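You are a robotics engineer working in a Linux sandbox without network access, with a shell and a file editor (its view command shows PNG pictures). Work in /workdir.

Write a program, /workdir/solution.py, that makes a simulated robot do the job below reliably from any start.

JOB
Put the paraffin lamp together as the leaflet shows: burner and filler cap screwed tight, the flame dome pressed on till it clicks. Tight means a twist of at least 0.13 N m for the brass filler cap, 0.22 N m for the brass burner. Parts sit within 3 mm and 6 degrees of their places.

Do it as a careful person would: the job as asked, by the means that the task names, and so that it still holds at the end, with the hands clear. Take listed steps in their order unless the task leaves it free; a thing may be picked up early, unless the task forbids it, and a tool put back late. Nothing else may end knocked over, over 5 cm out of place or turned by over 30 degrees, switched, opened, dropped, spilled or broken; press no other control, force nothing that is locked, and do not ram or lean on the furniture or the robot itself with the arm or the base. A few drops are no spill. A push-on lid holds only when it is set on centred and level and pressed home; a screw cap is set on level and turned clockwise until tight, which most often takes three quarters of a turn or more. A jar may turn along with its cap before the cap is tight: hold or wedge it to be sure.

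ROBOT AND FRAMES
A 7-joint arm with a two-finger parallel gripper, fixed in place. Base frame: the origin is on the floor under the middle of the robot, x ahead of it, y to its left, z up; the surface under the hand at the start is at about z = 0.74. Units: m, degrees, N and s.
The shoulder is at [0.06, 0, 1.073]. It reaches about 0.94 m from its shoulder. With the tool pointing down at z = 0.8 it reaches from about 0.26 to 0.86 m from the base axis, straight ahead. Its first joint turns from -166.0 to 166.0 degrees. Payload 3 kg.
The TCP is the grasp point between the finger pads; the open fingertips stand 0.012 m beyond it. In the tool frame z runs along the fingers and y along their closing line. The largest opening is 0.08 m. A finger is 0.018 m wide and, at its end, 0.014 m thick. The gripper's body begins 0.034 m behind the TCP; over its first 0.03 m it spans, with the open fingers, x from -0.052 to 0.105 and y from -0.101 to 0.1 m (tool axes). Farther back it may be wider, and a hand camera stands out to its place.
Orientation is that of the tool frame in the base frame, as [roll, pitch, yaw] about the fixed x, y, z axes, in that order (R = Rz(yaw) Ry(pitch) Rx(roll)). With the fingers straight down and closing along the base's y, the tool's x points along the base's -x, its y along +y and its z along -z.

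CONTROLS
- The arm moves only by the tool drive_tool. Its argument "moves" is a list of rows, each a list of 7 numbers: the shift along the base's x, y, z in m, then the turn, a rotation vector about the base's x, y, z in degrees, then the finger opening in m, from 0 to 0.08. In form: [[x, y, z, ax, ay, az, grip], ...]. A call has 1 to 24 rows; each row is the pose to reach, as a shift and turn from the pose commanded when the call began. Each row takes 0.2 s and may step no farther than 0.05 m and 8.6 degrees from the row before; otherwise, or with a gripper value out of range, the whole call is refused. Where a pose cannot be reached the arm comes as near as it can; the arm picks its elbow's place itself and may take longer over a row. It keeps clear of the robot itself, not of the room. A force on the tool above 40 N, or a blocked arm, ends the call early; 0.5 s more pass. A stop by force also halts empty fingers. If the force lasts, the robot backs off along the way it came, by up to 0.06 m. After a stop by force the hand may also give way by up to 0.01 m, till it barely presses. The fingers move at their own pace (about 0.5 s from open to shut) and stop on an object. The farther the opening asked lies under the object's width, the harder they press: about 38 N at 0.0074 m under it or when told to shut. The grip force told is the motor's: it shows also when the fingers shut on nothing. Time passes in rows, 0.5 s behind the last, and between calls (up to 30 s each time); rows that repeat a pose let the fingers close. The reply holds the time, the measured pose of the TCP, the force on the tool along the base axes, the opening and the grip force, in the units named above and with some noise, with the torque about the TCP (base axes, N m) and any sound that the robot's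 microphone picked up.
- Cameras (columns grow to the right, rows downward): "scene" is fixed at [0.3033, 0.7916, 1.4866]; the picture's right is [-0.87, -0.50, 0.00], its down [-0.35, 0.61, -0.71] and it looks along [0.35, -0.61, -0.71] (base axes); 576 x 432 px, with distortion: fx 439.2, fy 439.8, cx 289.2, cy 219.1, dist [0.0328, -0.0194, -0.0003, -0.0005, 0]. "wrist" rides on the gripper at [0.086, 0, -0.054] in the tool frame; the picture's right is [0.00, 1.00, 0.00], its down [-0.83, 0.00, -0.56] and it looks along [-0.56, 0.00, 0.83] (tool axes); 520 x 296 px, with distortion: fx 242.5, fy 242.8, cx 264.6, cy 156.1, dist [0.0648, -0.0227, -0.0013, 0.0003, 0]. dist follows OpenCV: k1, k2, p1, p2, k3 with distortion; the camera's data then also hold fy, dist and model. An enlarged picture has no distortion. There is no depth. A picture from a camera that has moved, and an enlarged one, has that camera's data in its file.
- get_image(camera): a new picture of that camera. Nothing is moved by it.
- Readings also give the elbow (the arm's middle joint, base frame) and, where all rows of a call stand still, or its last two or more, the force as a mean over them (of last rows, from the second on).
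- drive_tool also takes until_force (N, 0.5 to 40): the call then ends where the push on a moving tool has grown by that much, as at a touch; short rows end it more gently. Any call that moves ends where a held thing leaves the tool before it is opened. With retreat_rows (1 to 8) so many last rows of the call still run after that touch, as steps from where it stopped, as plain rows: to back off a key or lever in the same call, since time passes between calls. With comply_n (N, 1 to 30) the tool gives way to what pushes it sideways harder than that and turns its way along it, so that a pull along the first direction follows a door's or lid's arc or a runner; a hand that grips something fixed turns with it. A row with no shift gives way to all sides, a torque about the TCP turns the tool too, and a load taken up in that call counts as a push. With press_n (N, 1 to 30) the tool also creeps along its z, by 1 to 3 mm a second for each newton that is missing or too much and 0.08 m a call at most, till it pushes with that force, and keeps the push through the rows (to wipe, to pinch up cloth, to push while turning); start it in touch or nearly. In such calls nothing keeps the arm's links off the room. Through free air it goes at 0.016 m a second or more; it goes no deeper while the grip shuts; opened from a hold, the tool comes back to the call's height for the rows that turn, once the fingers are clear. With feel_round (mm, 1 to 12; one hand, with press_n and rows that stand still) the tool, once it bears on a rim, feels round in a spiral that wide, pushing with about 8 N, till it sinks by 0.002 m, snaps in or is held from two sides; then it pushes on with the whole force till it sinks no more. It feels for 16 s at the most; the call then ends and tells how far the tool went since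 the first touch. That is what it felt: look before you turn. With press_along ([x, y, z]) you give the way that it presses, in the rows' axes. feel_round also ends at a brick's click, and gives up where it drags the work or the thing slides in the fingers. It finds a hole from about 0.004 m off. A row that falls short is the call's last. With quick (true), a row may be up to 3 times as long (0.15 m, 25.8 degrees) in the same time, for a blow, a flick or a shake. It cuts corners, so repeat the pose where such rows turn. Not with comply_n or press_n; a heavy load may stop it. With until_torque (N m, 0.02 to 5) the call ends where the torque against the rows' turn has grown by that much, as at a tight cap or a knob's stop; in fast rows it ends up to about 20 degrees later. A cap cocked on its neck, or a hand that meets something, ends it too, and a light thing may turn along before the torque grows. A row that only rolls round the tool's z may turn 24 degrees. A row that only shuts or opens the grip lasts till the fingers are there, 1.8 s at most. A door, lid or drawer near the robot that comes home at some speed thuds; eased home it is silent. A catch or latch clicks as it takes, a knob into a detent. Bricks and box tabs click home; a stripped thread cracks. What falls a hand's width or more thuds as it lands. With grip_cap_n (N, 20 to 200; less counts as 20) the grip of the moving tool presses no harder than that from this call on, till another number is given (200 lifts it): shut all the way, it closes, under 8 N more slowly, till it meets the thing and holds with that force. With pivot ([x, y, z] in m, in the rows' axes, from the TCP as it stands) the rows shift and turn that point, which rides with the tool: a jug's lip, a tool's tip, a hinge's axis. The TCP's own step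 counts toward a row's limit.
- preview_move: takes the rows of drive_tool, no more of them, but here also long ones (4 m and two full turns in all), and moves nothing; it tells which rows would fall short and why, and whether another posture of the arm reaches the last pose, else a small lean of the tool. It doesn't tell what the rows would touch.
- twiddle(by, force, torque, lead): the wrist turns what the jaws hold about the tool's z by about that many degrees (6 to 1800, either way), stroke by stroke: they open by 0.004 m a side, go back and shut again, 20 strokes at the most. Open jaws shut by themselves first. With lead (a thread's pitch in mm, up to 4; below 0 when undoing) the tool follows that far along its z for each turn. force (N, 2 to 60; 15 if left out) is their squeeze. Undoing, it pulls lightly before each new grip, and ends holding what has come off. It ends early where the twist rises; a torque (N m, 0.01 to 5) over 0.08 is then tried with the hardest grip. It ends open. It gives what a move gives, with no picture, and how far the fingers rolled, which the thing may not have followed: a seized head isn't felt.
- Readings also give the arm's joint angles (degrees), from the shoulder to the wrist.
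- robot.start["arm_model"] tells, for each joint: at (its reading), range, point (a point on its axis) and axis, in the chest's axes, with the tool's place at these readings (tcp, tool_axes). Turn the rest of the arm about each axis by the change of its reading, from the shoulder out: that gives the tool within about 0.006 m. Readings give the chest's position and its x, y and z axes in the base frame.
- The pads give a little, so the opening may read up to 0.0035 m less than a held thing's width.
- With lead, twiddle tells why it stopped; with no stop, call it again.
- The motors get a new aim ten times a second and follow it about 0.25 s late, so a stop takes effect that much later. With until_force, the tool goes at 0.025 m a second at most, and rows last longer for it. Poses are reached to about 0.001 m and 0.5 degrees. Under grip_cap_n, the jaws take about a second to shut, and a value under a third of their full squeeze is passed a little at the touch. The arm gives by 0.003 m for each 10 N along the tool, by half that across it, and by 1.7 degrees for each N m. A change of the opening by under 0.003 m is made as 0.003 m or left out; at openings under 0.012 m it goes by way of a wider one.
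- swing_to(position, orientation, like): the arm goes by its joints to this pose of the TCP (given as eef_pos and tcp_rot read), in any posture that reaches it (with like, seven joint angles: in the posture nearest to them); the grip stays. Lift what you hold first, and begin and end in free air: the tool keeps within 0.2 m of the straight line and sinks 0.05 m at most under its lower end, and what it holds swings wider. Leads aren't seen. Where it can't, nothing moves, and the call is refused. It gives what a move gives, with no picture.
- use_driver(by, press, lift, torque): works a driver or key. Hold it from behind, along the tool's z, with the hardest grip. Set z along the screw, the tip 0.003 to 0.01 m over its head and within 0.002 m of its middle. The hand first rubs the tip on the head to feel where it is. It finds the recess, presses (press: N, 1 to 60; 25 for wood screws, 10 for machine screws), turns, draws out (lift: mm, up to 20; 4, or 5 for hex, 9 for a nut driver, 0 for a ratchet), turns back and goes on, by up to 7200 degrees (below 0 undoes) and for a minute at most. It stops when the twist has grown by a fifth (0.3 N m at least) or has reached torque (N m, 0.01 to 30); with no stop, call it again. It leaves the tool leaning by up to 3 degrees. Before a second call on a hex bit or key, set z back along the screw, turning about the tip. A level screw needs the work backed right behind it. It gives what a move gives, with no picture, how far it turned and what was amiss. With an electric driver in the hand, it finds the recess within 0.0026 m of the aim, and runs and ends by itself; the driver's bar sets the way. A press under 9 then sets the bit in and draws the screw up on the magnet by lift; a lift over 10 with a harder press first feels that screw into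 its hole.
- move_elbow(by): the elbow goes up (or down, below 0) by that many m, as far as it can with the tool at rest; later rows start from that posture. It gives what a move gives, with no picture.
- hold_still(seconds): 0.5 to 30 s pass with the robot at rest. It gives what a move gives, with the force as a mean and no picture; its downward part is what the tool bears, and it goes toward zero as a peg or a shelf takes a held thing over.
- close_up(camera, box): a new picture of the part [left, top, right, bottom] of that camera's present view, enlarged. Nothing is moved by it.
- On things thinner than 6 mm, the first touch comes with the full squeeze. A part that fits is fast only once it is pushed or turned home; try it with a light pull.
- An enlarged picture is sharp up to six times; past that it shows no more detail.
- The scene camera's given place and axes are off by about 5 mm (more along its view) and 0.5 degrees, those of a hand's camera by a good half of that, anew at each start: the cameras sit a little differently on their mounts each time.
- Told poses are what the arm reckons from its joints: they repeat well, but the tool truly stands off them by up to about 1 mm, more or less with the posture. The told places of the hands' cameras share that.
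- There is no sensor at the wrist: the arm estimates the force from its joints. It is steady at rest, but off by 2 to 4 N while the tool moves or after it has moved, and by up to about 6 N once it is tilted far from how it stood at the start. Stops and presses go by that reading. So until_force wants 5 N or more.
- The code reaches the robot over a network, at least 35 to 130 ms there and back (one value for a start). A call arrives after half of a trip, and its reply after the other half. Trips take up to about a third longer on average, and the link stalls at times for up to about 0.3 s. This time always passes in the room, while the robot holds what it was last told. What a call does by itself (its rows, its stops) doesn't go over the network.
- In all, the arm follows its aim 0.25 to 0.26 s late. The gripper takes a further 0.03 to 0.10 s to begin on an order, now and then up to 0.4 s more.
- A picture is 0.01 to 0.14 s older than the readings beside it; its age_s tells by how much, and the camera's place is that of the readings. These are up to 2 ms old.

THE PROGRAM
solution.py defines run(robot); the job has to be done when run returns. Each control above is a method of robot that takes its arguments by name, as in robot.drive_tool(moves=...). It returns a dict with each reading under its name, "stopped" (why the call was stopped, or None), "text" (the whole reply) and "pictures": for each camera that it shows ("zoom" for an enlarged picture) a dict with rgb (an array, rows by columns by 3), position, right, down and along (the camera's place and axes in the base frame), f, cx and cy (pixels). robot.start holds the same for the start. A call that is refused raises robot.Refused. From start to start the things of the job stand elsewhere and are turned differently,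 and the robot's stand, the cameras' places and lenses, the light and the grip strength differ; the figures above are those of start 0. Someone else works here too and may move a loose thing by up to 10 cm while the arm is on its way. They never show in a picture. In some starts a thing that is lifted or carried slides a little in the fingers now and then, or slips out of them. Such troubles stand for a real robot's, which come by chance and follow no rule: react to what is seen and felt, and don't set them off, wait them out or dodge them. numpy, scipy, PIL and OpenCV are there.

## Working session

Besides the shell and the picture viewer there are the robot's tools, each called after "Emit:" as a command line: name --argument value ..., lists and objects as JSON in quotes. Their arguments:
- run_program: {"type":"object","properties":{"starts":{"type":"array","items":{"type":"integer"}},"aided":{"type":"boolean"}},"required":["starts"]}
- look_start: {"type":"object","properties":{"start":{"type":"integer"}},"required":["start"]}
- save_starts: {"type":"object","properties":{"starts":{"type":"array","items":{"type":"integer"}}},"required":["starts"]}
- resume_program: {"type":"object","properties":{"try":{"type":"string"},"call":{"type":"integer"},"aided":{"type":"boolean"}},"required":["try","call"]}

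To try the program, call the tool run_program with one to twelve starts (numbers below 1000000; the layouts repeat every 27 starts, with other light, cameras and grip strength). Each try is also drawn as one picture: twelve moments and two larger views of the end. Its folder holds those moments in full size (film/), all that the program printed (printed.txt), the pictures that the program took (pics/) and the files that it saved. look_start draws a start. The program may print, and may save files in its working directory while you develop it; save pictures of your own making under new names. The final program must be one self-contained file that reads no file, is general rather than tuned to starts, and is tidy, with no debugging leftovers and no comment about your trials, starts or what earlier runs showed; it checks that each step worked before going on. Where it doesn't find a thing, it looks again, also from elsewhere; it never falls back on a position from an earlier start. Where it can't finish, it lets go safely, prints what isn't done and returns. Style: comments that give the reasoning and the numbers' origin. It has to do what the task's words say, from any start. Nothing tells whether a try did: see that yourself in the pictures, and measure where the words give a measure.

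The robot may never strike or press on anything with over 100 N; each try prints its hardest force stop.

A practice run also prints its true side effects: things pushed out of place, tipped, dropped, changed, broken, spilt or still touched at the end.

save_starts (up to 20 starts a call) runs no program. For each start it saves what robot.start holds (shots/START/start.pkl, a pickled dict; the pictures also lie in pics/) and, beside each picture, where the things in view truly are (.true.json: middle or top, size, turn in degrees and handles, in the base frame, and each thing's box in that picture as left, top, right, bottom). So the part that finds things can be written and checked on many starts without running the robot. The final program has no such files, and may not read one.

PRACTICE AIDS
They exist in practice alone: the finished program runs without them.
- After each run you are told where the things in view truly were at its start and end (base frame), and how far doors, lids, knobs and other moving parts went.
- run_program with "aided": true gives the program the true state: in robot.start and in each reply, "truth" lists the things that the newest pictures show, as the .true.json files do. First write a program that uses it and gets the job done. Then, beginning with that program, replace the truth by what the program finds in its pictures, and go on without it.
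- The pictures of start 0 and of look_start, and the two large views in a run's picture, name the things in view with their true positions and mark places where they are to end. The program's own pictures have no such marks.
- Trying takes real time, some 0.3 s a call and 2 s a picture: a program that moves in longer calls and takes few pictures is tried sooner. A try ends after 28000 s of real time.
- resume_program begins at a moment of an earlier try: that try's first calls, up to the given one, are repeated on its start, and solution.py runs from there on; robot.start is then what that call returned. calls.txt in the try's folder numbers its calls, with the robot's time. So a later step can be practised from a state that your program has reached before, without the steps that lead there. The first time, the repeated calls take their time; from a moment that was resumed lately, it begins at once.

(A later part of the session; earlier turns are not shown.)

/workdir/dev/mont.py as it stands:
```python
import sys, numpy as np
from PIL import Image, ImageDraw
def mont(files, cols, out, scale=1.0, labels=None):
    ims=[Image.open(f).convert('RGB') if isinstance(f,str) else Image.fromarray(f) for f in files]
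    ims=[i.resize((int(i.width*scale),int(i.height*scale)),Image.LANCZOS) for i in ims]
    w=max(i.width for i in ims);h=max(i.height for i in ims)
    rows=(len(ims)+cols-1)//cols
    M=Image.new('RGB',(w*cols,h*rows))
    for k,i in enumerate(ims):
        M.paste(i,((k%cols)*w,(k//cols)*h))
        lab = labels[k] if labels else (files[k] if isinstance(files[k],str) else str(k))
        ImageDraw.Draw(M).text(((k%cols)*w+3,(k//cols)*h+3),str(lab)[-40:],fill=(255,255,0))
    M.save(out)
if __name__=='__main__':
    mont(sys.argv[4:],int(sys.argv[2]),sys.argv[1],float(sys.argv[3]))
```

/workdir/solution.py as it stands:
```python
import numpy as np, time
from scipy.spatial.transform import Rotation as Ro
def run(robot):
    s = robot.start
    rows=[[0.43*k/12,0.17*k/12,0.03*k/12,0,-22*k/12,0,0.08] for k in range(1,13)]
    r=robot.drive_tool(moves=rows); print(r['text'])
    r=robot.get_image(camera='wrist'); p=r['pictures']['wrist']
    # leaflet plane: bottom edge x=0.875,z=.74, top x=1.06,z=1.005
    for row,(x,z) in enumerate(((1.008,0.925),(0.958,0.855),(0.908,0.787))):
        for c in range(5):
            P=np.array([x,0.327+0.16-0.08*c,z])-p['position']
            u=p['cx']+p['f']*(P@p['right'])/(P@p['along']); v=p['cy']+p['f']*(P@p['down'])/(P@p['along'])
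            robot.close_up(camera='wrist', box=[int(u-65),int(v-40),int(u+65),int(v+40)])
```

View /workdir/dev/m2.png

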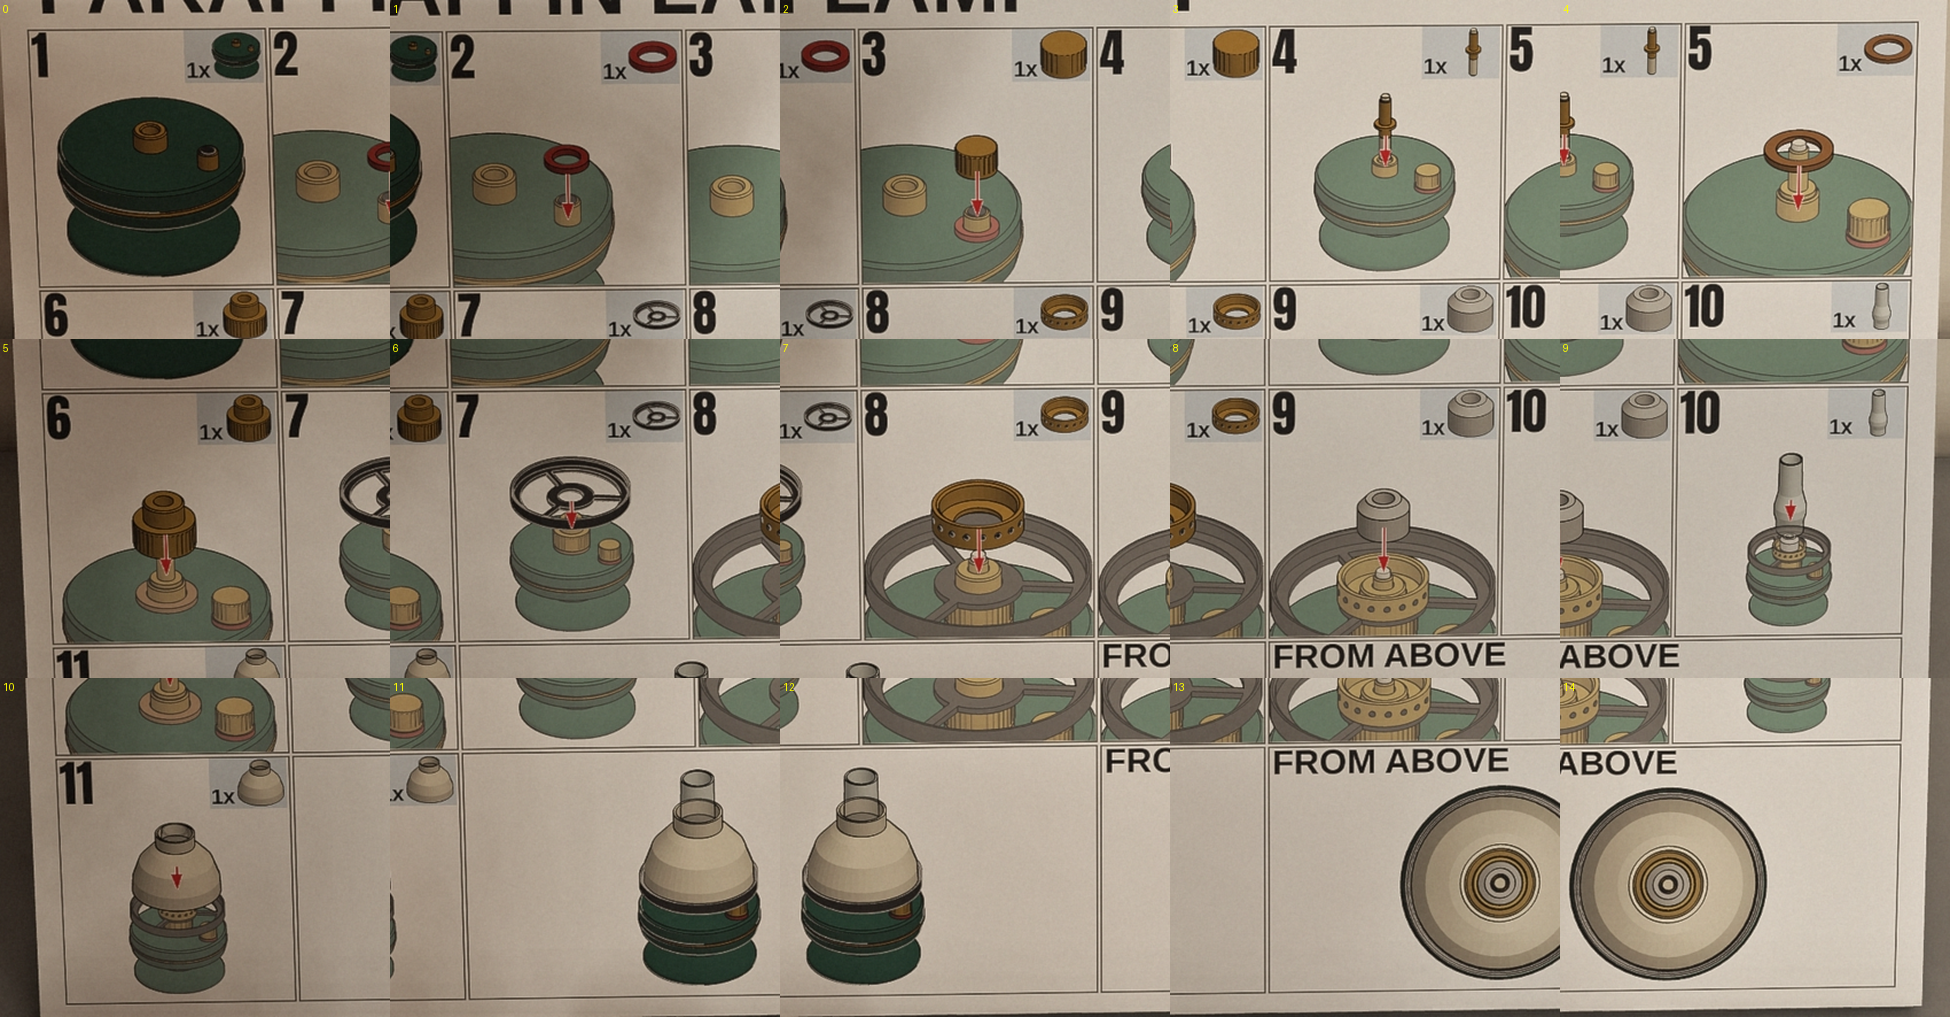

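```bash
cd /workdir; cat > dev/lib0.py <<'EOF'
import numpy as np, time, pickle, cv2
from scipy.spatial.transform import Rotation as Ro
DOWN=np.diag([-1.,1,-1])
def rz(a): return Ro.from_euler('z',a,degrees=True).as_matrix()
def ry(a): return Ro.from_euler('y',a,degrees=True).as_matrix()
def rx(a): return Ro.from_euler('x',a,degrees=True).as_matrix()
def att(yaw,tilt=0): return rz(yaw)@ry(-tilt)@DOWN
CAM=np.array([0.086,0,-0.054])
class Arm:
    def __init__(s,robot):
        s.robot=robot; s.grip=0.08; s.take(robot.start); s.log=[]
        s.truth={t['name']:t for t in robot.start.get('truth',[])}
    def take(s,r):
        if 'eef_pos' in r:
            s.p=np.array(r['eef_pos']); s.R=Ro.from_euler('xyz',r['tcp_rot'],degrees=True).as_matrix(); s.last=r
        return r
    def say(s,tag=''):
        r=s.last
        print(tag,{k:v for k,v in r.items() if k not in('text','truth','pictures','chest position','chest axes','elbow','arm_model',"joints allow a turn about the tool's z of")})
    def go(s,p,R=None,grip=None,step=0.04,hold=0,**kw):
        if grip is not None: s.grip=grip
        R=s.R if R is None else R
        p=np.array(p,float)
        while True:
            d=p-s.p; w=Ro.from_matrix(R@s.R.T).as_rotvec(degrees=True)
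            n=int(max(np.linalg.norm(d)/step,np.linalg.norm(w)/8))+1
            rows=[[*(d*k/n),*(w*k/n),s.grip] for k in range(1,n+1)]
            rows+=[rows[-1]]*hold
            r=s.take(s.robot.drive_tool(moves=[[float(x) for x in q] for q in rows[:24]],**kw))
            if n<=24 or r['stopped']: return r
    def zoom(s,P,size,cam='wrist',tag=''):
        if cam=='wrist':
            c=s.p+s.R@CAM; ax=s.R@np.array([[0,1,0],[-0.8268,0,-0.5625],[-0.5625,0,0.8268]]).T; f,cx,cy=242.5,264.6,156.1;W,H=520,296
        else:
            q=s.robot.start['pictures']['scene']; c=q['position']; ax=np.array([q['right'],q['down'],q['along']]).T; f,cx,cy=q['f'],q['cx'],q['cy'];W,H=576,432
        v=(np.array(P)-c)@ax
        u0,v0=cx+f*v[0]/v[2],cy+f*v[1]/v[2]
        h=max(f*size/v[2],H/6)/2; w=h*W/H
        r=s.robot.close_up(camera=cam,box=[int(max(0,u0-w)),int(max(0,v0-h)),int(min(W,u0+w)),int(min(H,v0+h))])
        z=dict(r['pictures']['zoom']); z.update(p=s.p.copy(),R=s.R.copy(),tag=tag,cam=cam,opening=s.last['opening'],q=s.last['joint angles'])
        s.log.append(z); return z
    def save(s,name='log.pkl'): pickle.dump(s.log,open(name,'wb'))
EOF
cat > dev/e1.py <<'EOF'
def run(robot):
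    a=Arm(robot)
    T=a.truth
    for name,t in T.items():
        c=np.array(t['centre']); az=np.degrees(np.arctan2(c[1],c[0]-0.06))
        big=max(t['size'])
        for dyaw,tilt,dist in ((0,-15,0.24),(-70,5,0.26),(45,25,0.33)):
            R=att(az+dyaw,tilt)
            along=R@np.array([-0.5625,0,0.8268])
            cam=c-along*(dist+big*0.3)
            p=cam-R@CAM
            p[2]=max(p[2],0.93)
            a.go([a.p[0],a.p[1],max(a.p[2],0.97)])
            a.go([p[0],p[1],max(p[2],0.97)],R)
            a.go(p,R,hold=2)
            a.zoom(c,big*1.35,tag=name)
    a.save()
EOF
cat dev/lib0.py dev/e1.py > solution.py
```

```text
(no output)
```

Emit:
run_program --starts '[0]' --aided true

```text
start 0: the program ran to its end; ended at 196 s after 156 calls; force stops 0; side effects: none; picture: runs/005_start0/film.png
truly, at the start (base frame, m): paraffin lamp tank middle [0.576, 0.15, 0.787], turned -31.0 degrees; small red washer middle [0.79, -0.194, 0.742], turned 175.0 degrees; wick tube middle [0.744, 0.155, 0.777], turned 153.0 degrees; cork washer middle [0.546, -0.006, 0.756], turned -119.0 degrees; shade ring middle [0.819, -0.036, 0.747], turned -170.0 degrees; chimney holder middle [0.506, 0.504, 0.748], turned 43.0 degrees; glass chimney middle [0.768, 0.318, 0.81], turned 162.0 degrees; lamp shade middle [0.572, -0.291, 0.789], turned -150.0 degrees; brass filler cap middle [0.666, -0.118, 0.748], turned -85.0 degrees; brass burner middle [0.676, 0.44, 0.757], turned -138.0 degrees; steel flame dome middle [0.8, 0.166, 0.751], turned 50.0 degrees; wick block middle [0.58, 0.3, 0.763], turned -90.0 degrees; washer board middle [0.533, -0.028, 0.747], turned -119.0 degrees
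truly, at the end (base frame, m): paraffin lamp tank middle [0.576, 0.15, 0.787], turned -31.0 degrees; small red washer middle [0.79, -0.194, 0.742], turned 175.0 degrees; wick tube middle [0.744, 0.155, 0.777], turned 153.0 degrees; cork washer middle [0.546, -0.006, 0.756], turned -119.0 degrees; shade ring middle [0.819, -0.036, 0.747], turned -170.0 degrees; chimney holder middle [0.506, 0.504, 0.748], turned 43.0 degrees; glass chimney middle [0.768, 0.318, 0.81], turned 162.0 degrees; lamp shade middle [0.572, -0.291, 0.789], turned -150.0 degrees; brass filler cap middle [0.666, -0.118, 0.748], turned -85.0 degrees; brass burner middle [0.676, 0.44, 0.757], turned -138.0 degrees; steel flame dome middle [0.8, 0.166, 0.751], turned 50.0 degrees; washer board middle [0.533, -0.028, 0.747], turned -119.0 degrees
```

```bash
cd /workdir; ls runs/005_start0; python3 - <<'EOF'
import pickle,sys
sys.path.insert(0,'dev')
from mont import mont
L=pickle.load(open('runs/005_start0/log.pkl','rb'))
ims=[z['rgb'][:,100:420] for z in L]; lab=[f"{i} {z['tag']}" for i,z in enumerate(L)]
mont(ims[:18],6,'dev/m1.png',1,lab[:18]); mont(ims[18:],6,'dev/m2.png',1,lab[18:])
EOF
```

```text
calls.txt
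film
film.png
log.pkl
pics
printed.txt
solution.py
```

View /workdir/dev/m1.png

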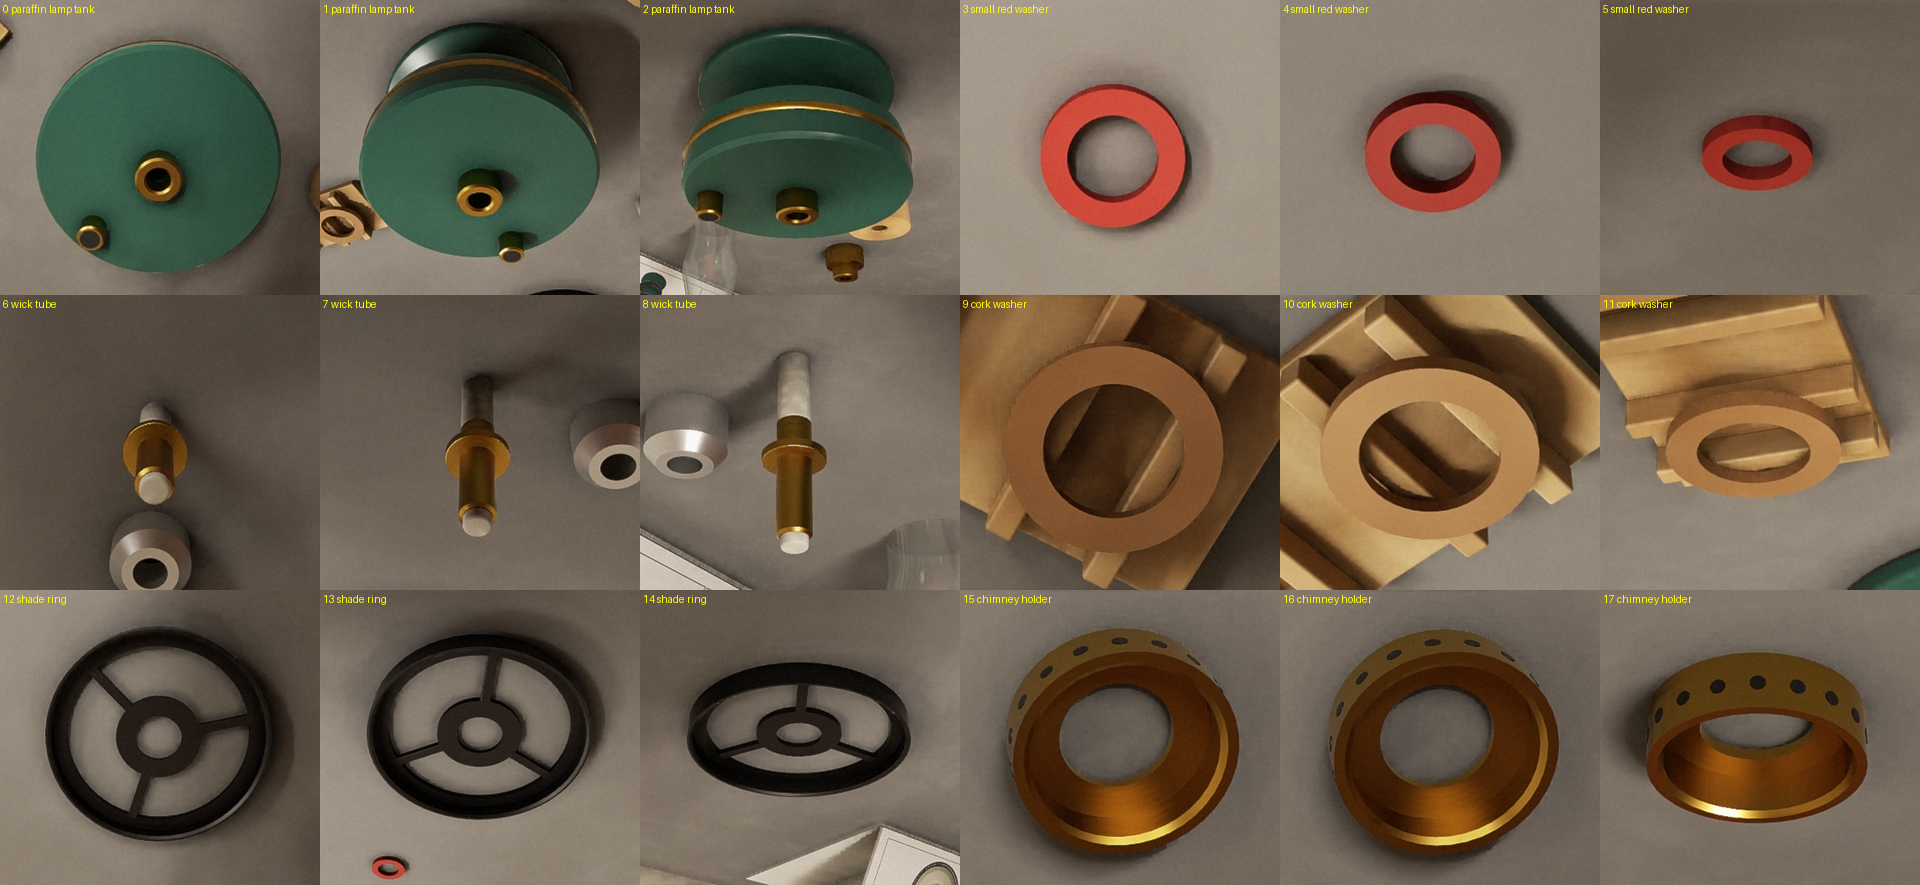

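View /workdir/dev/m2.png

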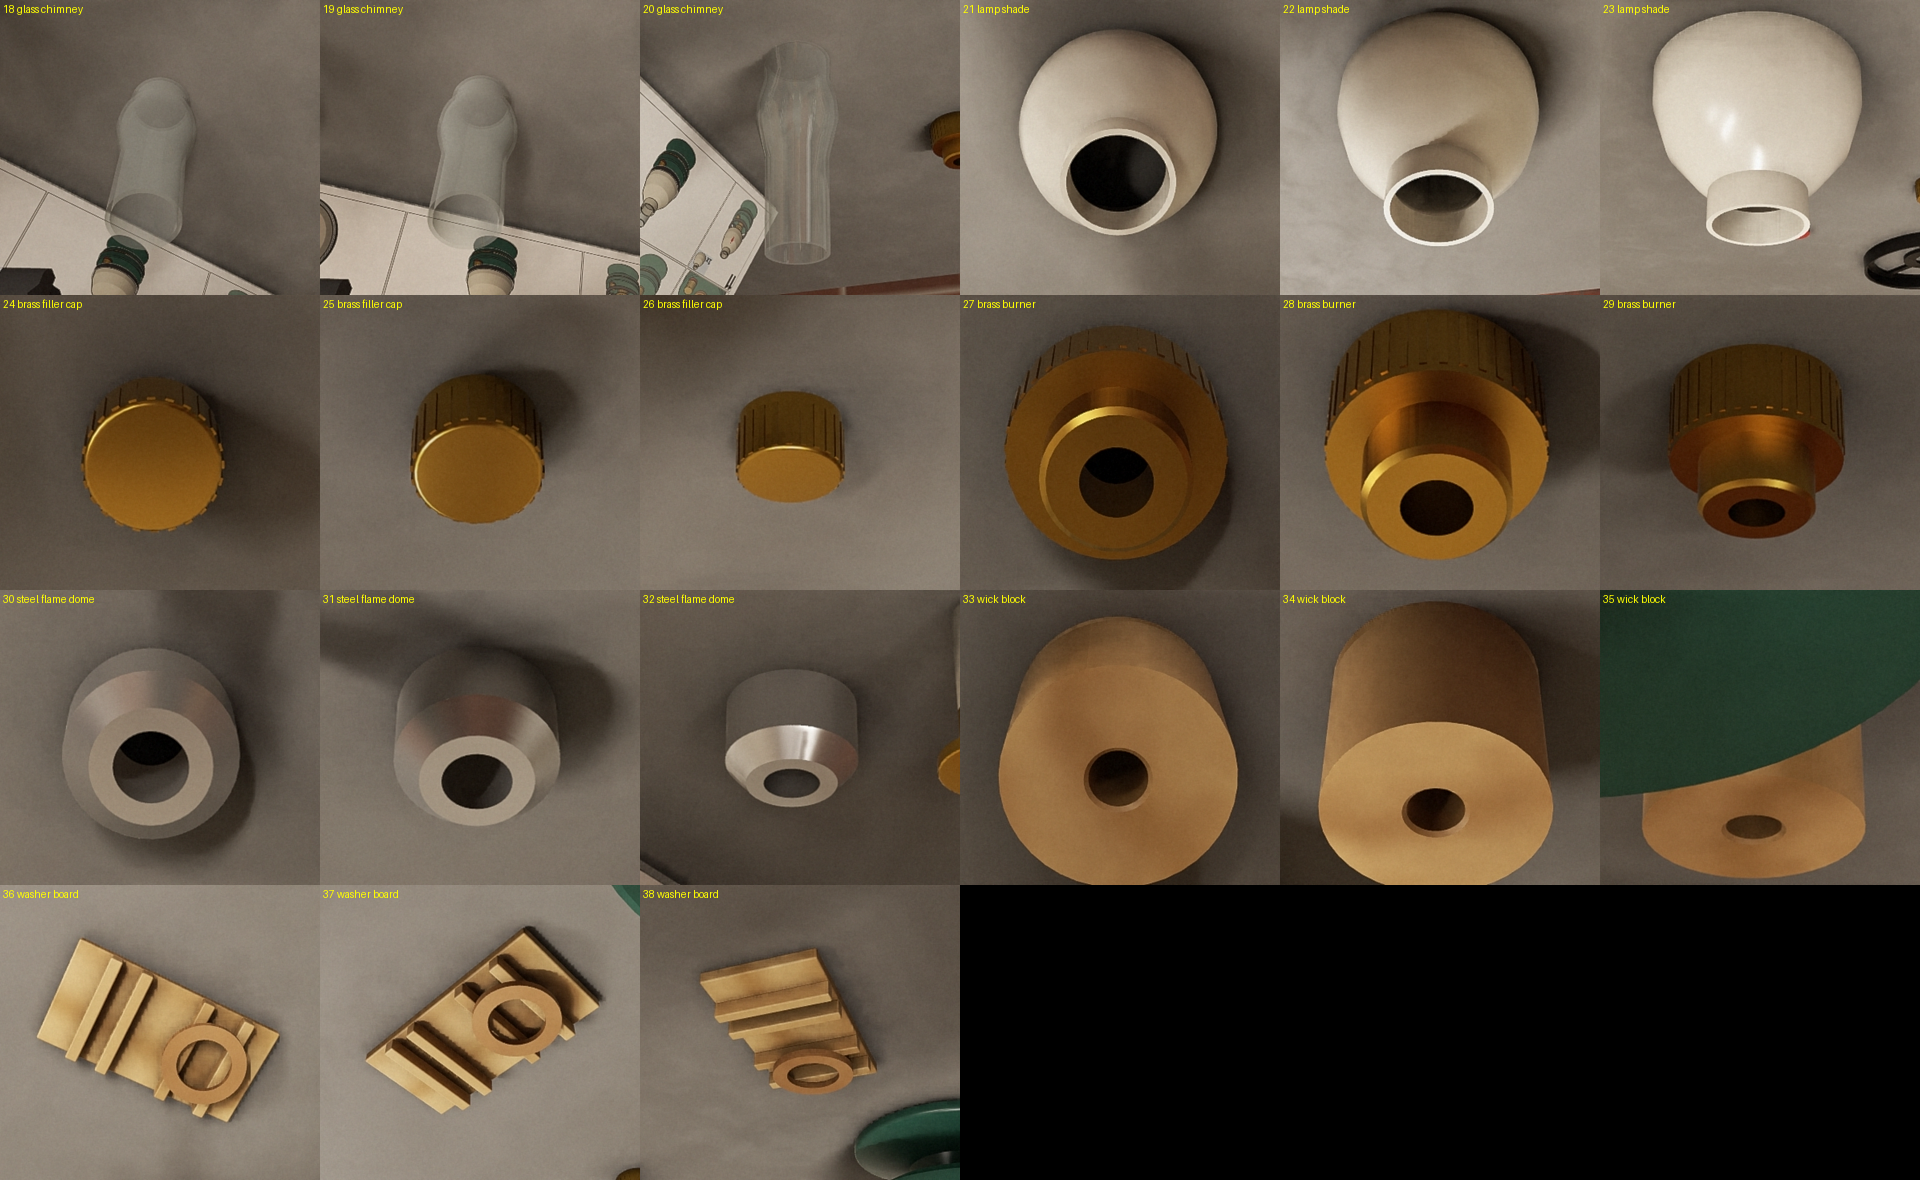

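```bash
cd /workdir; cat > dev/geo.py <<'EOF'
import numpy as np, cv2
from scipy.spatial.transform import Rotation as Ro
from scipy import ndimage as ndi
from scipy.optimize import least_squares

def hidden(prof, P, eye):
    """P (n,3), eye (3,) in part frame"""
    a,b=prof[:-1],prof[1:]
    D=eye-P; D/=np.linalg.norm(D,axis=1)[:,None]
    P=P+D*0.0003
    dz=(b-a)[:,1].copy(); flat=np.abs(dz)<1e-7; dz[flat]=1
    k=(b-a)[:,0]/dz
    r0=a[:,0]+k*(P[:,2:3]-a[:,1]); kd=k*D[:,2:3]
    A=(D[:,0]**2+D[:,1]**2)[:,None]-kd**2
    B=(P[:,0]*D[:,0]+P[:,1]*D[:,1])[:,None]-r0*kd
    C=(P[:,0]**2+P[:,1]**2)[:,None]-r0**2
    disc=B*B-A*C
    hit=np.zeros(A.shape,bool)
    with np.errstate(all='ignore'):
        for sg in (-1,1):
            t=(-B+sg*np.sqrt(disc))/A
            u=(P[:,2:3]+t*D[:,2:3]-a[:,1])/dz
            hit|=(t>0)&(u>=0)&(u<=1)&~flat
        t=(a[:,1]-P[:,2:3])/D[:,2:3]
        r=np.hypot(P[:,0:1]+t*D[:,0:1],P[:,1:2]+t*D[:,1:2])
        hit|=flat&(t>0)&((r-a[:,0])*(r-b[:,0])<=0)
    return hit.any(1)

def samples(prof, crease, eye, n=72, glass=False):
    """returns idx (float position along the profile), angle, kind"""
    I=[];A=[];K=[]
    az=np.arctan2(eye[1],eye[0]); rho=np.hypot(eye[0],eye[1])
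    for i in crease:
        ang=np.arange(n)*2*np.pi/n
        I+= [i]*n; A+=list(ang); K+=[0]*n
    for i in range(len(prof)-1):
        (r0,z0),(r1,z1)=prof[i],prof[i+1]
        if z1-z0<1e-5: continue
        k=(r1-r0)/(z1-z0); c=(r0+k*(eye[2]-z0))/rho
        if abs(c)>=0.97: continue
        m=max(1,int(np.hypot(z1-z0,r1-r0)/0.0012))
        for sg in(-1,1):
            I+=list(i+(np.arange(m)+0.5)/m); A+=[az+sg*np.arccos(c)]*m; K+=[1]*m
    I,A,K=np.array(I,float),np.array(A),np.array(K)
    P,_=pts(prof,I,A,K)
    v=np.ones(len(I),bool) if glass else ~hidden(prof,P+0.00005*np.c_[np.cos(A),np.sin(A),0*A]*K[:,None],eye)
    return I[v],A[v],K[v]
def pts(prof,I,A,K):
    x=np.arange(len(prof)); r=np.interp(I,x,prof[:,0]); z=np.interp(I,x,prof[:,1])
    P=np.c_[r*np.cos(A),r*np.sin(A),z]
    j=np.minimum(I.astype(int),len(prof)-2); d=prof[j+1]-prof[j]
    T=np.where(K[:,None]==0,np.c_[-np.sin(A),np.cos(A),0*A],np.c_[d[:,0]*np.cos(A),d[:,0]*np.sin(A),d[:,1]])
    return P,T/np.linalg.norm(T,axis=1)[:,None]
def cam(z,m):
    ax=np.array([z['right'],z['down'],z['along']]).T; c=np.array(z['position'])
    if z['cam']=='wrist':
        c=c+z['R']@m[:3]; ax=Ro.from_rotvec(z['R']@m[3:6]).as_matrix()@ax
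    return c,ax
def proj(z,m,P):
    c,ax=cam(z,m); v=(P-c)@ax
    return np.c_[z['cx']+z['f']*v[:,0]/v[:,2],z['cy']+z['f']*v[:,1]/v[:,2]]
def edges(img,uv,nrm,rng):
    s=np.arange(-rng-1,rng+1.01,0.5)
    t=np.c_[-nrm[:,1],nrm[:,0]]
    acc=0
    for o in(-2,0,2):
        X=(uv[:,0:1]+s*nrm[:,0:1]+o*t[:,0:1]).astype('f4');Y=(uv[:,1:2]+s*nrm[:,1:2]+o*t[:,1:2]).astype('f4')
        acc=acc+cv2.remap(img,X,Y,cv2.INTER_LINEAR,borderMode=cv2.BORDER_REPLICATE)/3
    g=np.linalg.norm(acc[:,2:]-acc[:,:-2],axis=2); s=s[1:-1]
    pk=np.zeros_like(g); pk[:,1:-1]=g[:,1:-1]*((g[:,1:-1]>=g[:,2:])&(g[:,1:-1]>g[:,:-2]))
    j=np.clip(np.argmax(np.sqrt(pk)*np.exp(-0.5*(s/(0.6*rng))**2),1),1,len(s)-2); i=np.arange(len(uv))
    a,b,c=g[i,j-1],g[i,j],g[i,j+1]
    off=s[j]+0.5*np.clip(0.5*(a-c)/np.minimum(a-2*b+c,-1e-6),-1,1)
    return off,pk[i,j]
EOF
cat > dev/ba.py <<'EOF'
import sys,pickle,json; sys.path.insert(0,'dev')
from geo import *
from mont import mont
# name: (profile expr with params, creases)
M={
'small red washer':(dict(R=13.4,r=8.3),lambda R,r:[(r,0),(R,0),(R,4),(r,4),(r,0)],[0,1,2,3]),
'cork washer':(dict(R=21,r=13),lambda R,r:[(r,0),(R,0),(R,4),(r,4),(r,0)],[0,1,2,3]),
'brass filler cap':(dict(R=12.3,t=11.3,h=15),lambda R,t,h:[(0,0),(R,0),(R,h),(t,16),(0,16)],[1,3]),
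'brass burner':(dict(R=21,h=20,s=12.5,hs=32.8,t=11.3,b=6.2),lambda R,h,s,hs,t,b:[(b,0),(R,0),(R,h),(s,h),(s,hs),(t,34),(b,34),(b,0)],[1,2,4,5,6]),
'steel flame dome':(dict(R=16,h=16,t=10.5,b=6.4),lambda R,h,t,b:[(b,0),(R,0),(R,h),(t,22),(b,22),(b,0)],[1,2,3,4]),
'chimney holder':(dict(R=28,t=25.5,w=24,hw=14.5,f=3,b=13.3),lambda R,t,w,hw,f,b:[(b,0),(R,0),(R,16),(t,16),(w,hw),(w,f),(b,f),(b,0)],[0,1,2,3,4,6]),
'wick tube':(dict(w=5.5,h1=30,t=5.6,h2=39,F=11,h3=41.5,h4=70,u=4.5),lambda w,h1,t,h2,F,h3,h4,u:[(0,0),(w,0),(w,h1),(t,h1),(t,h2),(F,h2),(F,h3),(t,h3),(t,h4),(u,h4),(u,75),(0,75)],[1,3,5,6,7,8,10]),
'shade ring':(dict(R=69,t=66.5,f=4,l=57),lambda R,t,f,l:[(l,0),(R,0),(R,14),(t,14),(t,f),(l,f),(l,0)],[0,1,2,3,5]),
'shade ring#hub':(dict(R=26,r=13.3,f=4),lambda R,r,f:[(r,0),(R,0),(R,f),(r,f),(r,0)],[0,1,2,3]),
'wick block':(dict(R=26,b=7),lambda R,b:[(b,0),(R,0),(R,46),(b,46),(b,0)],[1,2,3]),
'paraffin lamp tank':(dict(F=62,R=70.5,hb=60,T=66,ht=80,n=12,hn=93,t=11,b=8),lambda F,R,hb,T,ht,n,hn,t,b:[(0,0),(F,0),(F,4),(30,25),(69,50),(R,hb),(69.5,75),(T,ht),(n,ht),(n,hn),(t,94),(b,94),(6.5,92),(6.5,50)],[1,7,8,9,10,11]),
'lamp shade':(dict(a=65,b=64,c=60,d=50,e=36,n=26,hn=80,i=23),lambda a,b,c,d,e,n,hn,i:[(60,0),(a,0),(b,20),(c,38),(d,58),(e,73),(n,hn),(n,98),(i,98),(i,hn)],[1,7,8,9]),
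'glass chimney':(dict(a=22,b=22,c=27,d=26,e=20,f=19,i=17),lambda a,b,c,d,e,f,i:[(20,0),(a,0),(b,15),(c,38),(d,55),(e,80),(f,140),(i,140)],[1,6,7]),
}
L=pickle.load(open(sys.argv[1],'rb'))
T={t['name']:t for t in json.load(open('shots/0/pics/000_scene.true.json'))['things']}
for z in L: z['img']=cv2.GaussianBlur(np.sqrt(z['rgb'].astype('f4')),(0,0),0.8)
things=sorted({k.split('#')[0] for k in M})
def unpack(x):
    m=x[:6]; k=6; pos={};par={}
    for t in things: pos[t]=np.array([x[k],x[k+1],T[t]['foot_top_z'][0]]); k+=2
    for n,(d,f,c) in M.items(): par[n]=x[k:k+len(d)]; k+=len(d)
    return m,pos,par
x0=np.r_[np.zeros(6),np.ravel([T[t]['centre'][:2] for t in things]),np.concatenate([list(d.values()) for d,f,c in M.values()])/1000]
prof=lambda n,p:np.array(M[n][1](*(p*1000)),float)/1000
x=x0.copy()
def geom(x):
    m,pos,par=unpack(x); out=[]
    for n in M:
        t=n.split('#')[0]; pr=prof(n,par[n])
        for vi,z in enumerate(L):
            if z['tag']!=t or vi==35: continue
            I,A,K=samples(pr,M[n][2],cam(z,m)[0]-pos[t],glass='glass' in n); P,Tn=pts(pr,I,A,K)
            uv=proj(z,m,P+pos[t]); d=proj(z,m,P+pos[t]+Tn*1e-4)-uv; d/=np.linalg.norm(d,axis=1)[:,None]; nr=np.c_[-d[:,1],d[:,0]]
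            ok=(uv[:,0]>3)&(uv[:,0]<516)&(uv[:,1]>3)&(uv[:,1]<292)
            out.append((n,t,z,I[ok],A[ok],K[ok],uv[ok],nr[ok]))
    return out
for it,rng in enumerate((0,0,6,5,4,3,3,2,2)):
    obs=[]
    for n,t,z,I,A,K,uv,nr in geom(x):
        if rng==0:
            if it==0 and n not in('small red washer','steel flame dome','wick block','brass burner','lamp shade'): continue
            gx=cv2.Sobel(z['img'],-1,1,0);gy=cv2.Sobel(z['img'],-1,0,1)
            S=np.arange(-30,31) if it==0 else np.arange(-8,9); sc=np.zeros((len(S),len(S)))
            for i,dy in enumerate(S):
                for j,dx in enumerate(S):
                    u=np.clip(np.rint(uv[:,0]+dx).astype(int),0,519);v=np.clip(np.rint(uv[:,1]+dy).astype(int),0,295)
                    sc[i,j]=np.sqrt(np.linalg.norm(gx[v,u]*nr[:,:1]+gy[v,u]*nr[:,1:],axis=1)).mean()
            i,j=np.unravel_index(ndi.gaussian_filter(sc,1).argmax(),sc.shape)
            obs.append((n,t,z,I,A,K,uv+[S[j],S[i]],nr,np.ones(len(I))))
        else:
            off,g=edges(z['img'],uv,nr,rng)
            obs.append((n,t,z,I,A,K,uv+off[:,None]*nr,nr,np.clip(g/0.3,0,1)))
    def res(y):
        m,pos,par=unpack(y); r=[]
        for n,t,z,I,A,K,q,nr,w in obs:
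            P,_=pts(prof(n,par[n]),I,A,K); r.append(((proj(z,m,P+pos[t])-q)*nr).sum(1)*w)
        k=6+2*len(things)
        return np.concatenate(r+[(y[6:k]-x0[6:k])/0.0003,(y[k:]-x0[k:])/(0.003 if rng else 0.00005)])
    s=least_squares(res,x,loss='soft_l1',f_scale=0.5,x_scale=1e-3,max_nfev=8); x=s.x
    print(it,np.round(x[:3]*1000,2),np.round(np.degrees(x[3:6]),3),np.median(np.abs(s.fun)),flush=True)
m,pos,par=unpack(x)
for n in M: print(n,{k:round(float(v)*1000,2) for k,v in zip(M[n][0],par[n])},np.round((pos[n.split('#')[0]]-T[n.split('#')[0]]['centre'])[:2]*1000,2))
for z in L: z['vis']=cv2.resize(z['rgb'],None,fx=2,fy=2,interpolation=cv2.INTER_CUBIC)
for n,t,z,I,A,K,uv,nr in geom(x):
    for u in uv: cv2.circle(z['vis'],tuple(np.rint((u+0.25)*2).astype(int)),1,(0,255,255),-1)
pickle.dump((L,x,m,pos),open('dev/ba.pkl','wb'))
EOF
time python3 dev/ba.py runs/005_start0/log.pkl; python3 - <<'EOF'
import pickle,sys
sys.path.insert(0,'dev')
from mont import mont
L,x,m,pos=pickle.load(open('/workdir/dev/ba.pkl','rb'))
mont([L[i]['vis'][:,260:780] for i in (1,2,8,7,17,20,23,29)],4,'dev/m1.png',0.9)
EOF
```

```text
Traceback (most recent call last):
  File "/workdir/dev/ba.py", line 53, in <module>
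    sc[i,j]=np.sqrt(np.linalg.norm(gx[v,u]*nr[:,:1]+gy[v,u]*nr[:,1:],axis=1)).mean()
                                   ~~^^^^^
IndexError: index 295 is out of bounds for axis 0 with size 295

real	0m1.880s
user	0m1.758s
sys	0m0.206s
Traceback (most recent call last):
  File "<stdin>", line 4, in <module>
FileNotFoundError: [Errno 2] No such file or directory: '/workdir/dev/ba.pkl'
```

View /workdir/dev/m1.png

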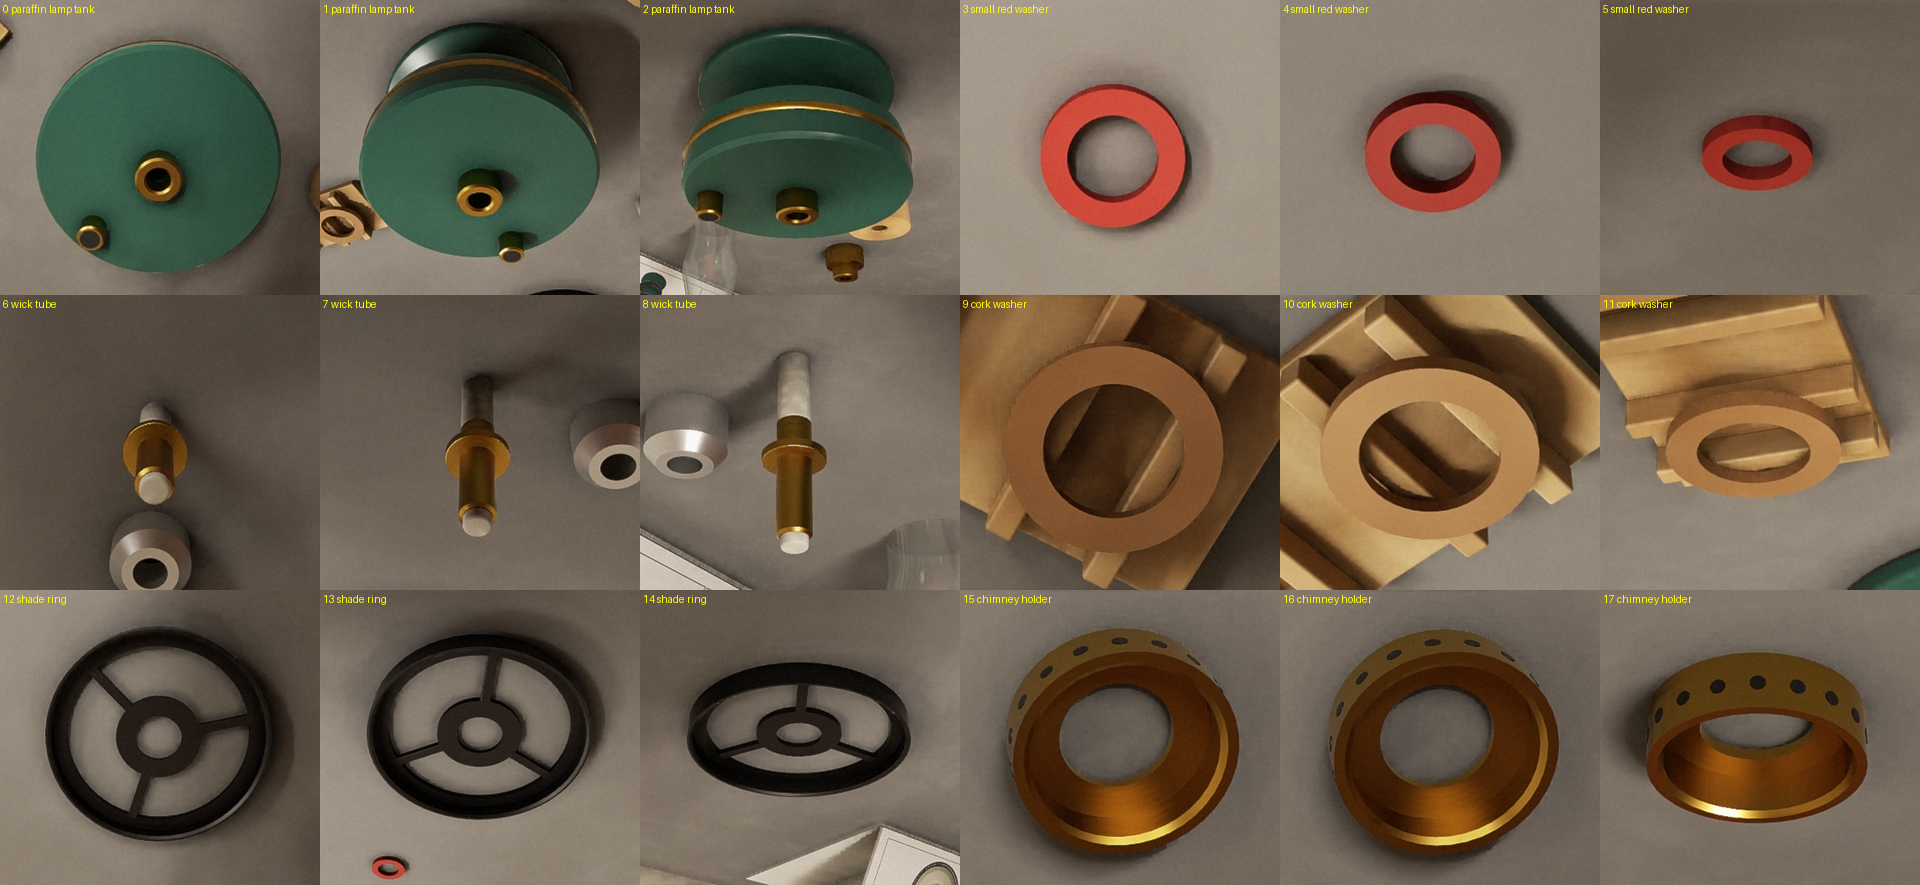

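```bash
cd /workdir; python3 - <<'EOF'
s=open('dev/ba.py').read()
s=s.replace("0,295)","0,294)")
s=s.replace("x=x0.copy()","NP=len(x0); x0=np.r_[x0,np.zeros(3*len(L))]\nfor i,z in enumerate(L): z['i']=i\nx=x0.copy()\nSH=lambda x,z:x[NP+3*z['i']:NP+3*z['i']+3]")
s=s.replace("uv=proj(z,m,P+pos[t]); d=proj(z,m,P+pos[t]+Tn*1e-4)-uv","P=P+SH(x,z); uv=proj(z,m,P+pos[t]); d=proj(z,m,P+pos[t]+Tn*1e-4)-uv")
s=s.replace("r.append(((proj(z,m,P+pos[t])-q)","r.append(((proj(z,m,P+pos[t]+SH(y,z))-q)")
s=s.replace("(y[k:]-x0[k:])/(0.003 if rng else 0.00005)]","(y[k:NP]-x0[k:NP])/(0.003 if rng else 0.00005),y[NP:]/0.0001]")
s=s.replace("for z in L: z['vis']","print(np.round(x[NP:].reshape(-1,3)*1000,1).tolist())\nfor z in L: z['vis']")
open('dev/ba.py','w').write(s)
EOF
cat > dev/v1.py <<'EOF'
import pickle,sys
sys.path.insert(0,'dev')
from mont import mont
L,x,m,pos=pickle.load(open('/workdir/dev/ba.pkl','rb'))
mont([L[int(i)]['vis'][:,260:780] for i in sys.argv[1:]],4,'dev/m1.png',0.9)
EOF
time python3 dev/ba.py runs/005_start0/log.pkl && python3 dev/v1.py 1 2 8 7 17 20 23 29
```

```text
0 [0.34 0.91 0.23] [-0.017 -0.002 -0.01 ] 1.8753713839328583
1 [0.38 1.88 0.14] [-0.038 -0.015 -0.022] 0.7858071732660088
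2 [0.21 1.61 0.17] [-0.052 -0.028 -0.025] 0.5099332038377908
3 [0.12 1.25 0.49] [-0.128 -0.063 -0.032] 0.33990933445231175
4 [0.08 1.21 0.56] [-0.136 -0.069 -0.032] 0.2953208249929208
5 [1.5  0.26 0.42] [-0.275 -0.289 -0.174] 0.22722618438406003
6 [ 1.88 -0.06  0.4 ] [-0.295 -0.339 -0.253] 0.22202984284707766
7 [ 2.2  -0.05  0.22] [-0.299 -0.367 -0.247] 0.2030991403763064
8 [2.38 0.01 0.12] [-0.295 -0.385 -0.236] 0.20061412512370924
small red washer {'R': 13.51, 'r': 8.53} [ 0.28 -0.14]
cork washer {'R': 21.05, 'r': 13.64} [ 0.27 -0.21]
brass filler cap {'R': 12.39, 't': 12.08, 'h': 15.13} [ 0.98 -0.47]
brass burner {'R': 21.04, 'h': 19.95, 's': 12.81, 'hs': 33.98, 't': 12.81, 'b': 6.7} [0.49 0.43]
steel flame dome {'R': 16.09, 'h': 15.88, 't': 11.04, 'b': 6.7} [ 1.38 -0.41]
chimney holder {'R': 27.93, 't': 25.28, 'w': 23.72, 'hw': 14.45, 'f': 2.11, 'b': 14.09} [-0.03 -0.15]
wick tube {'w': 5.7, 'h1': 28.34, 't': 5.85, 'h2': 40.22, 'F': 10.82, 'h3': 43.23, 'h4': 70.22, 'u': 4.39} [ 0.81 -0.24]
shade ring {'R': 68.92, 't': 68.92, 'f': 0.26, 'l': 57.88} [0.88 0.3 ]
shade ring#hub {'R': 27.02, 'r': 14.62, 'f': 3.53} [0.88 0.3 ]
wick block {'R': 25.99, 'b': 6.49} [ 0.76 -0.  ]
paraffin lamp tank {'F': 62.49, 'R': 72.18, 'hb': 62.81, 'T': 68.19, 'ht': 79.83, 'n': 12.87, 'hn': 92.29, 't': 11.9, 'b': 7.73} [1.24 0.07]
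lamp shade {'a': 64.82, 'b': 63.87, 'c': 58.69, 'd': 50.47, 'e': 33.33, 'n': 25.27, 'hn': 76.61, 'i': 25.34} [ 1.03 -0.2 ]
glass chimney {'a': 23.02, 'b': 22.14, 'c': 27.4, 'd': 24.93, 'e': 19.97, 'f': 18.85, 'i': 18.11} [ 0.47 -0.51]
[[0.2, -0.0, 0.1], [0.0, -0.0, -0.0], [-0.1, 0.2, 0.0], [0.7, -0.3, 0.3], [-0.0, 0.0, -0.1], [-0.0, 0.0, -0.2], [0.0, -0.0, -0.0], [-0.1, 0.2, -0.1], [0.1, -0.1, -0.5], [0.3, 0.2, 0.0], [-0.0, -0.0, -0.0], [-0.0, -0.1, -0.2], [0.0, -0.0, -0.0], [-0.0, 0.1, 0.0], [0.0, -0.0, -0.0], [-0.1, -0.0, -0.1], [0.0, 0.3, 0.0], [0.0, -0.1, -0.0], [0.0, -0.1, 0.0], [0.0, -0.0, 0.5], [-0.0, 0.0, 0.2], [-0.0, 0.0, 0.1], [0.1, -0.0, -0.1], [-0.0, -0.0, -0.2], [0.0, -0.1, 0.1], [0.0, 0.0, -0.0], [-0.0, 0.0, -0.1], [0.0, 0.3, 0.0], [0.1, -0.0, 0.0], [-0.2, -0.0, -0.1], [0.3, 0.0, 0.0], [0.0, -0.6, 0.0], [-0.4, -0.0, -0.0], [0.0, 0.1, 0.0], [-0.0, -0.1, -0.0], [0.0, 0.0, 0.0], [0.0, 0.0, 0.0], [0.0, 0.0, 0.0], [0.0, 0.0, 0.0]]
real	0m50.411s
user	1m1.345s
sys	0m0.732s
```

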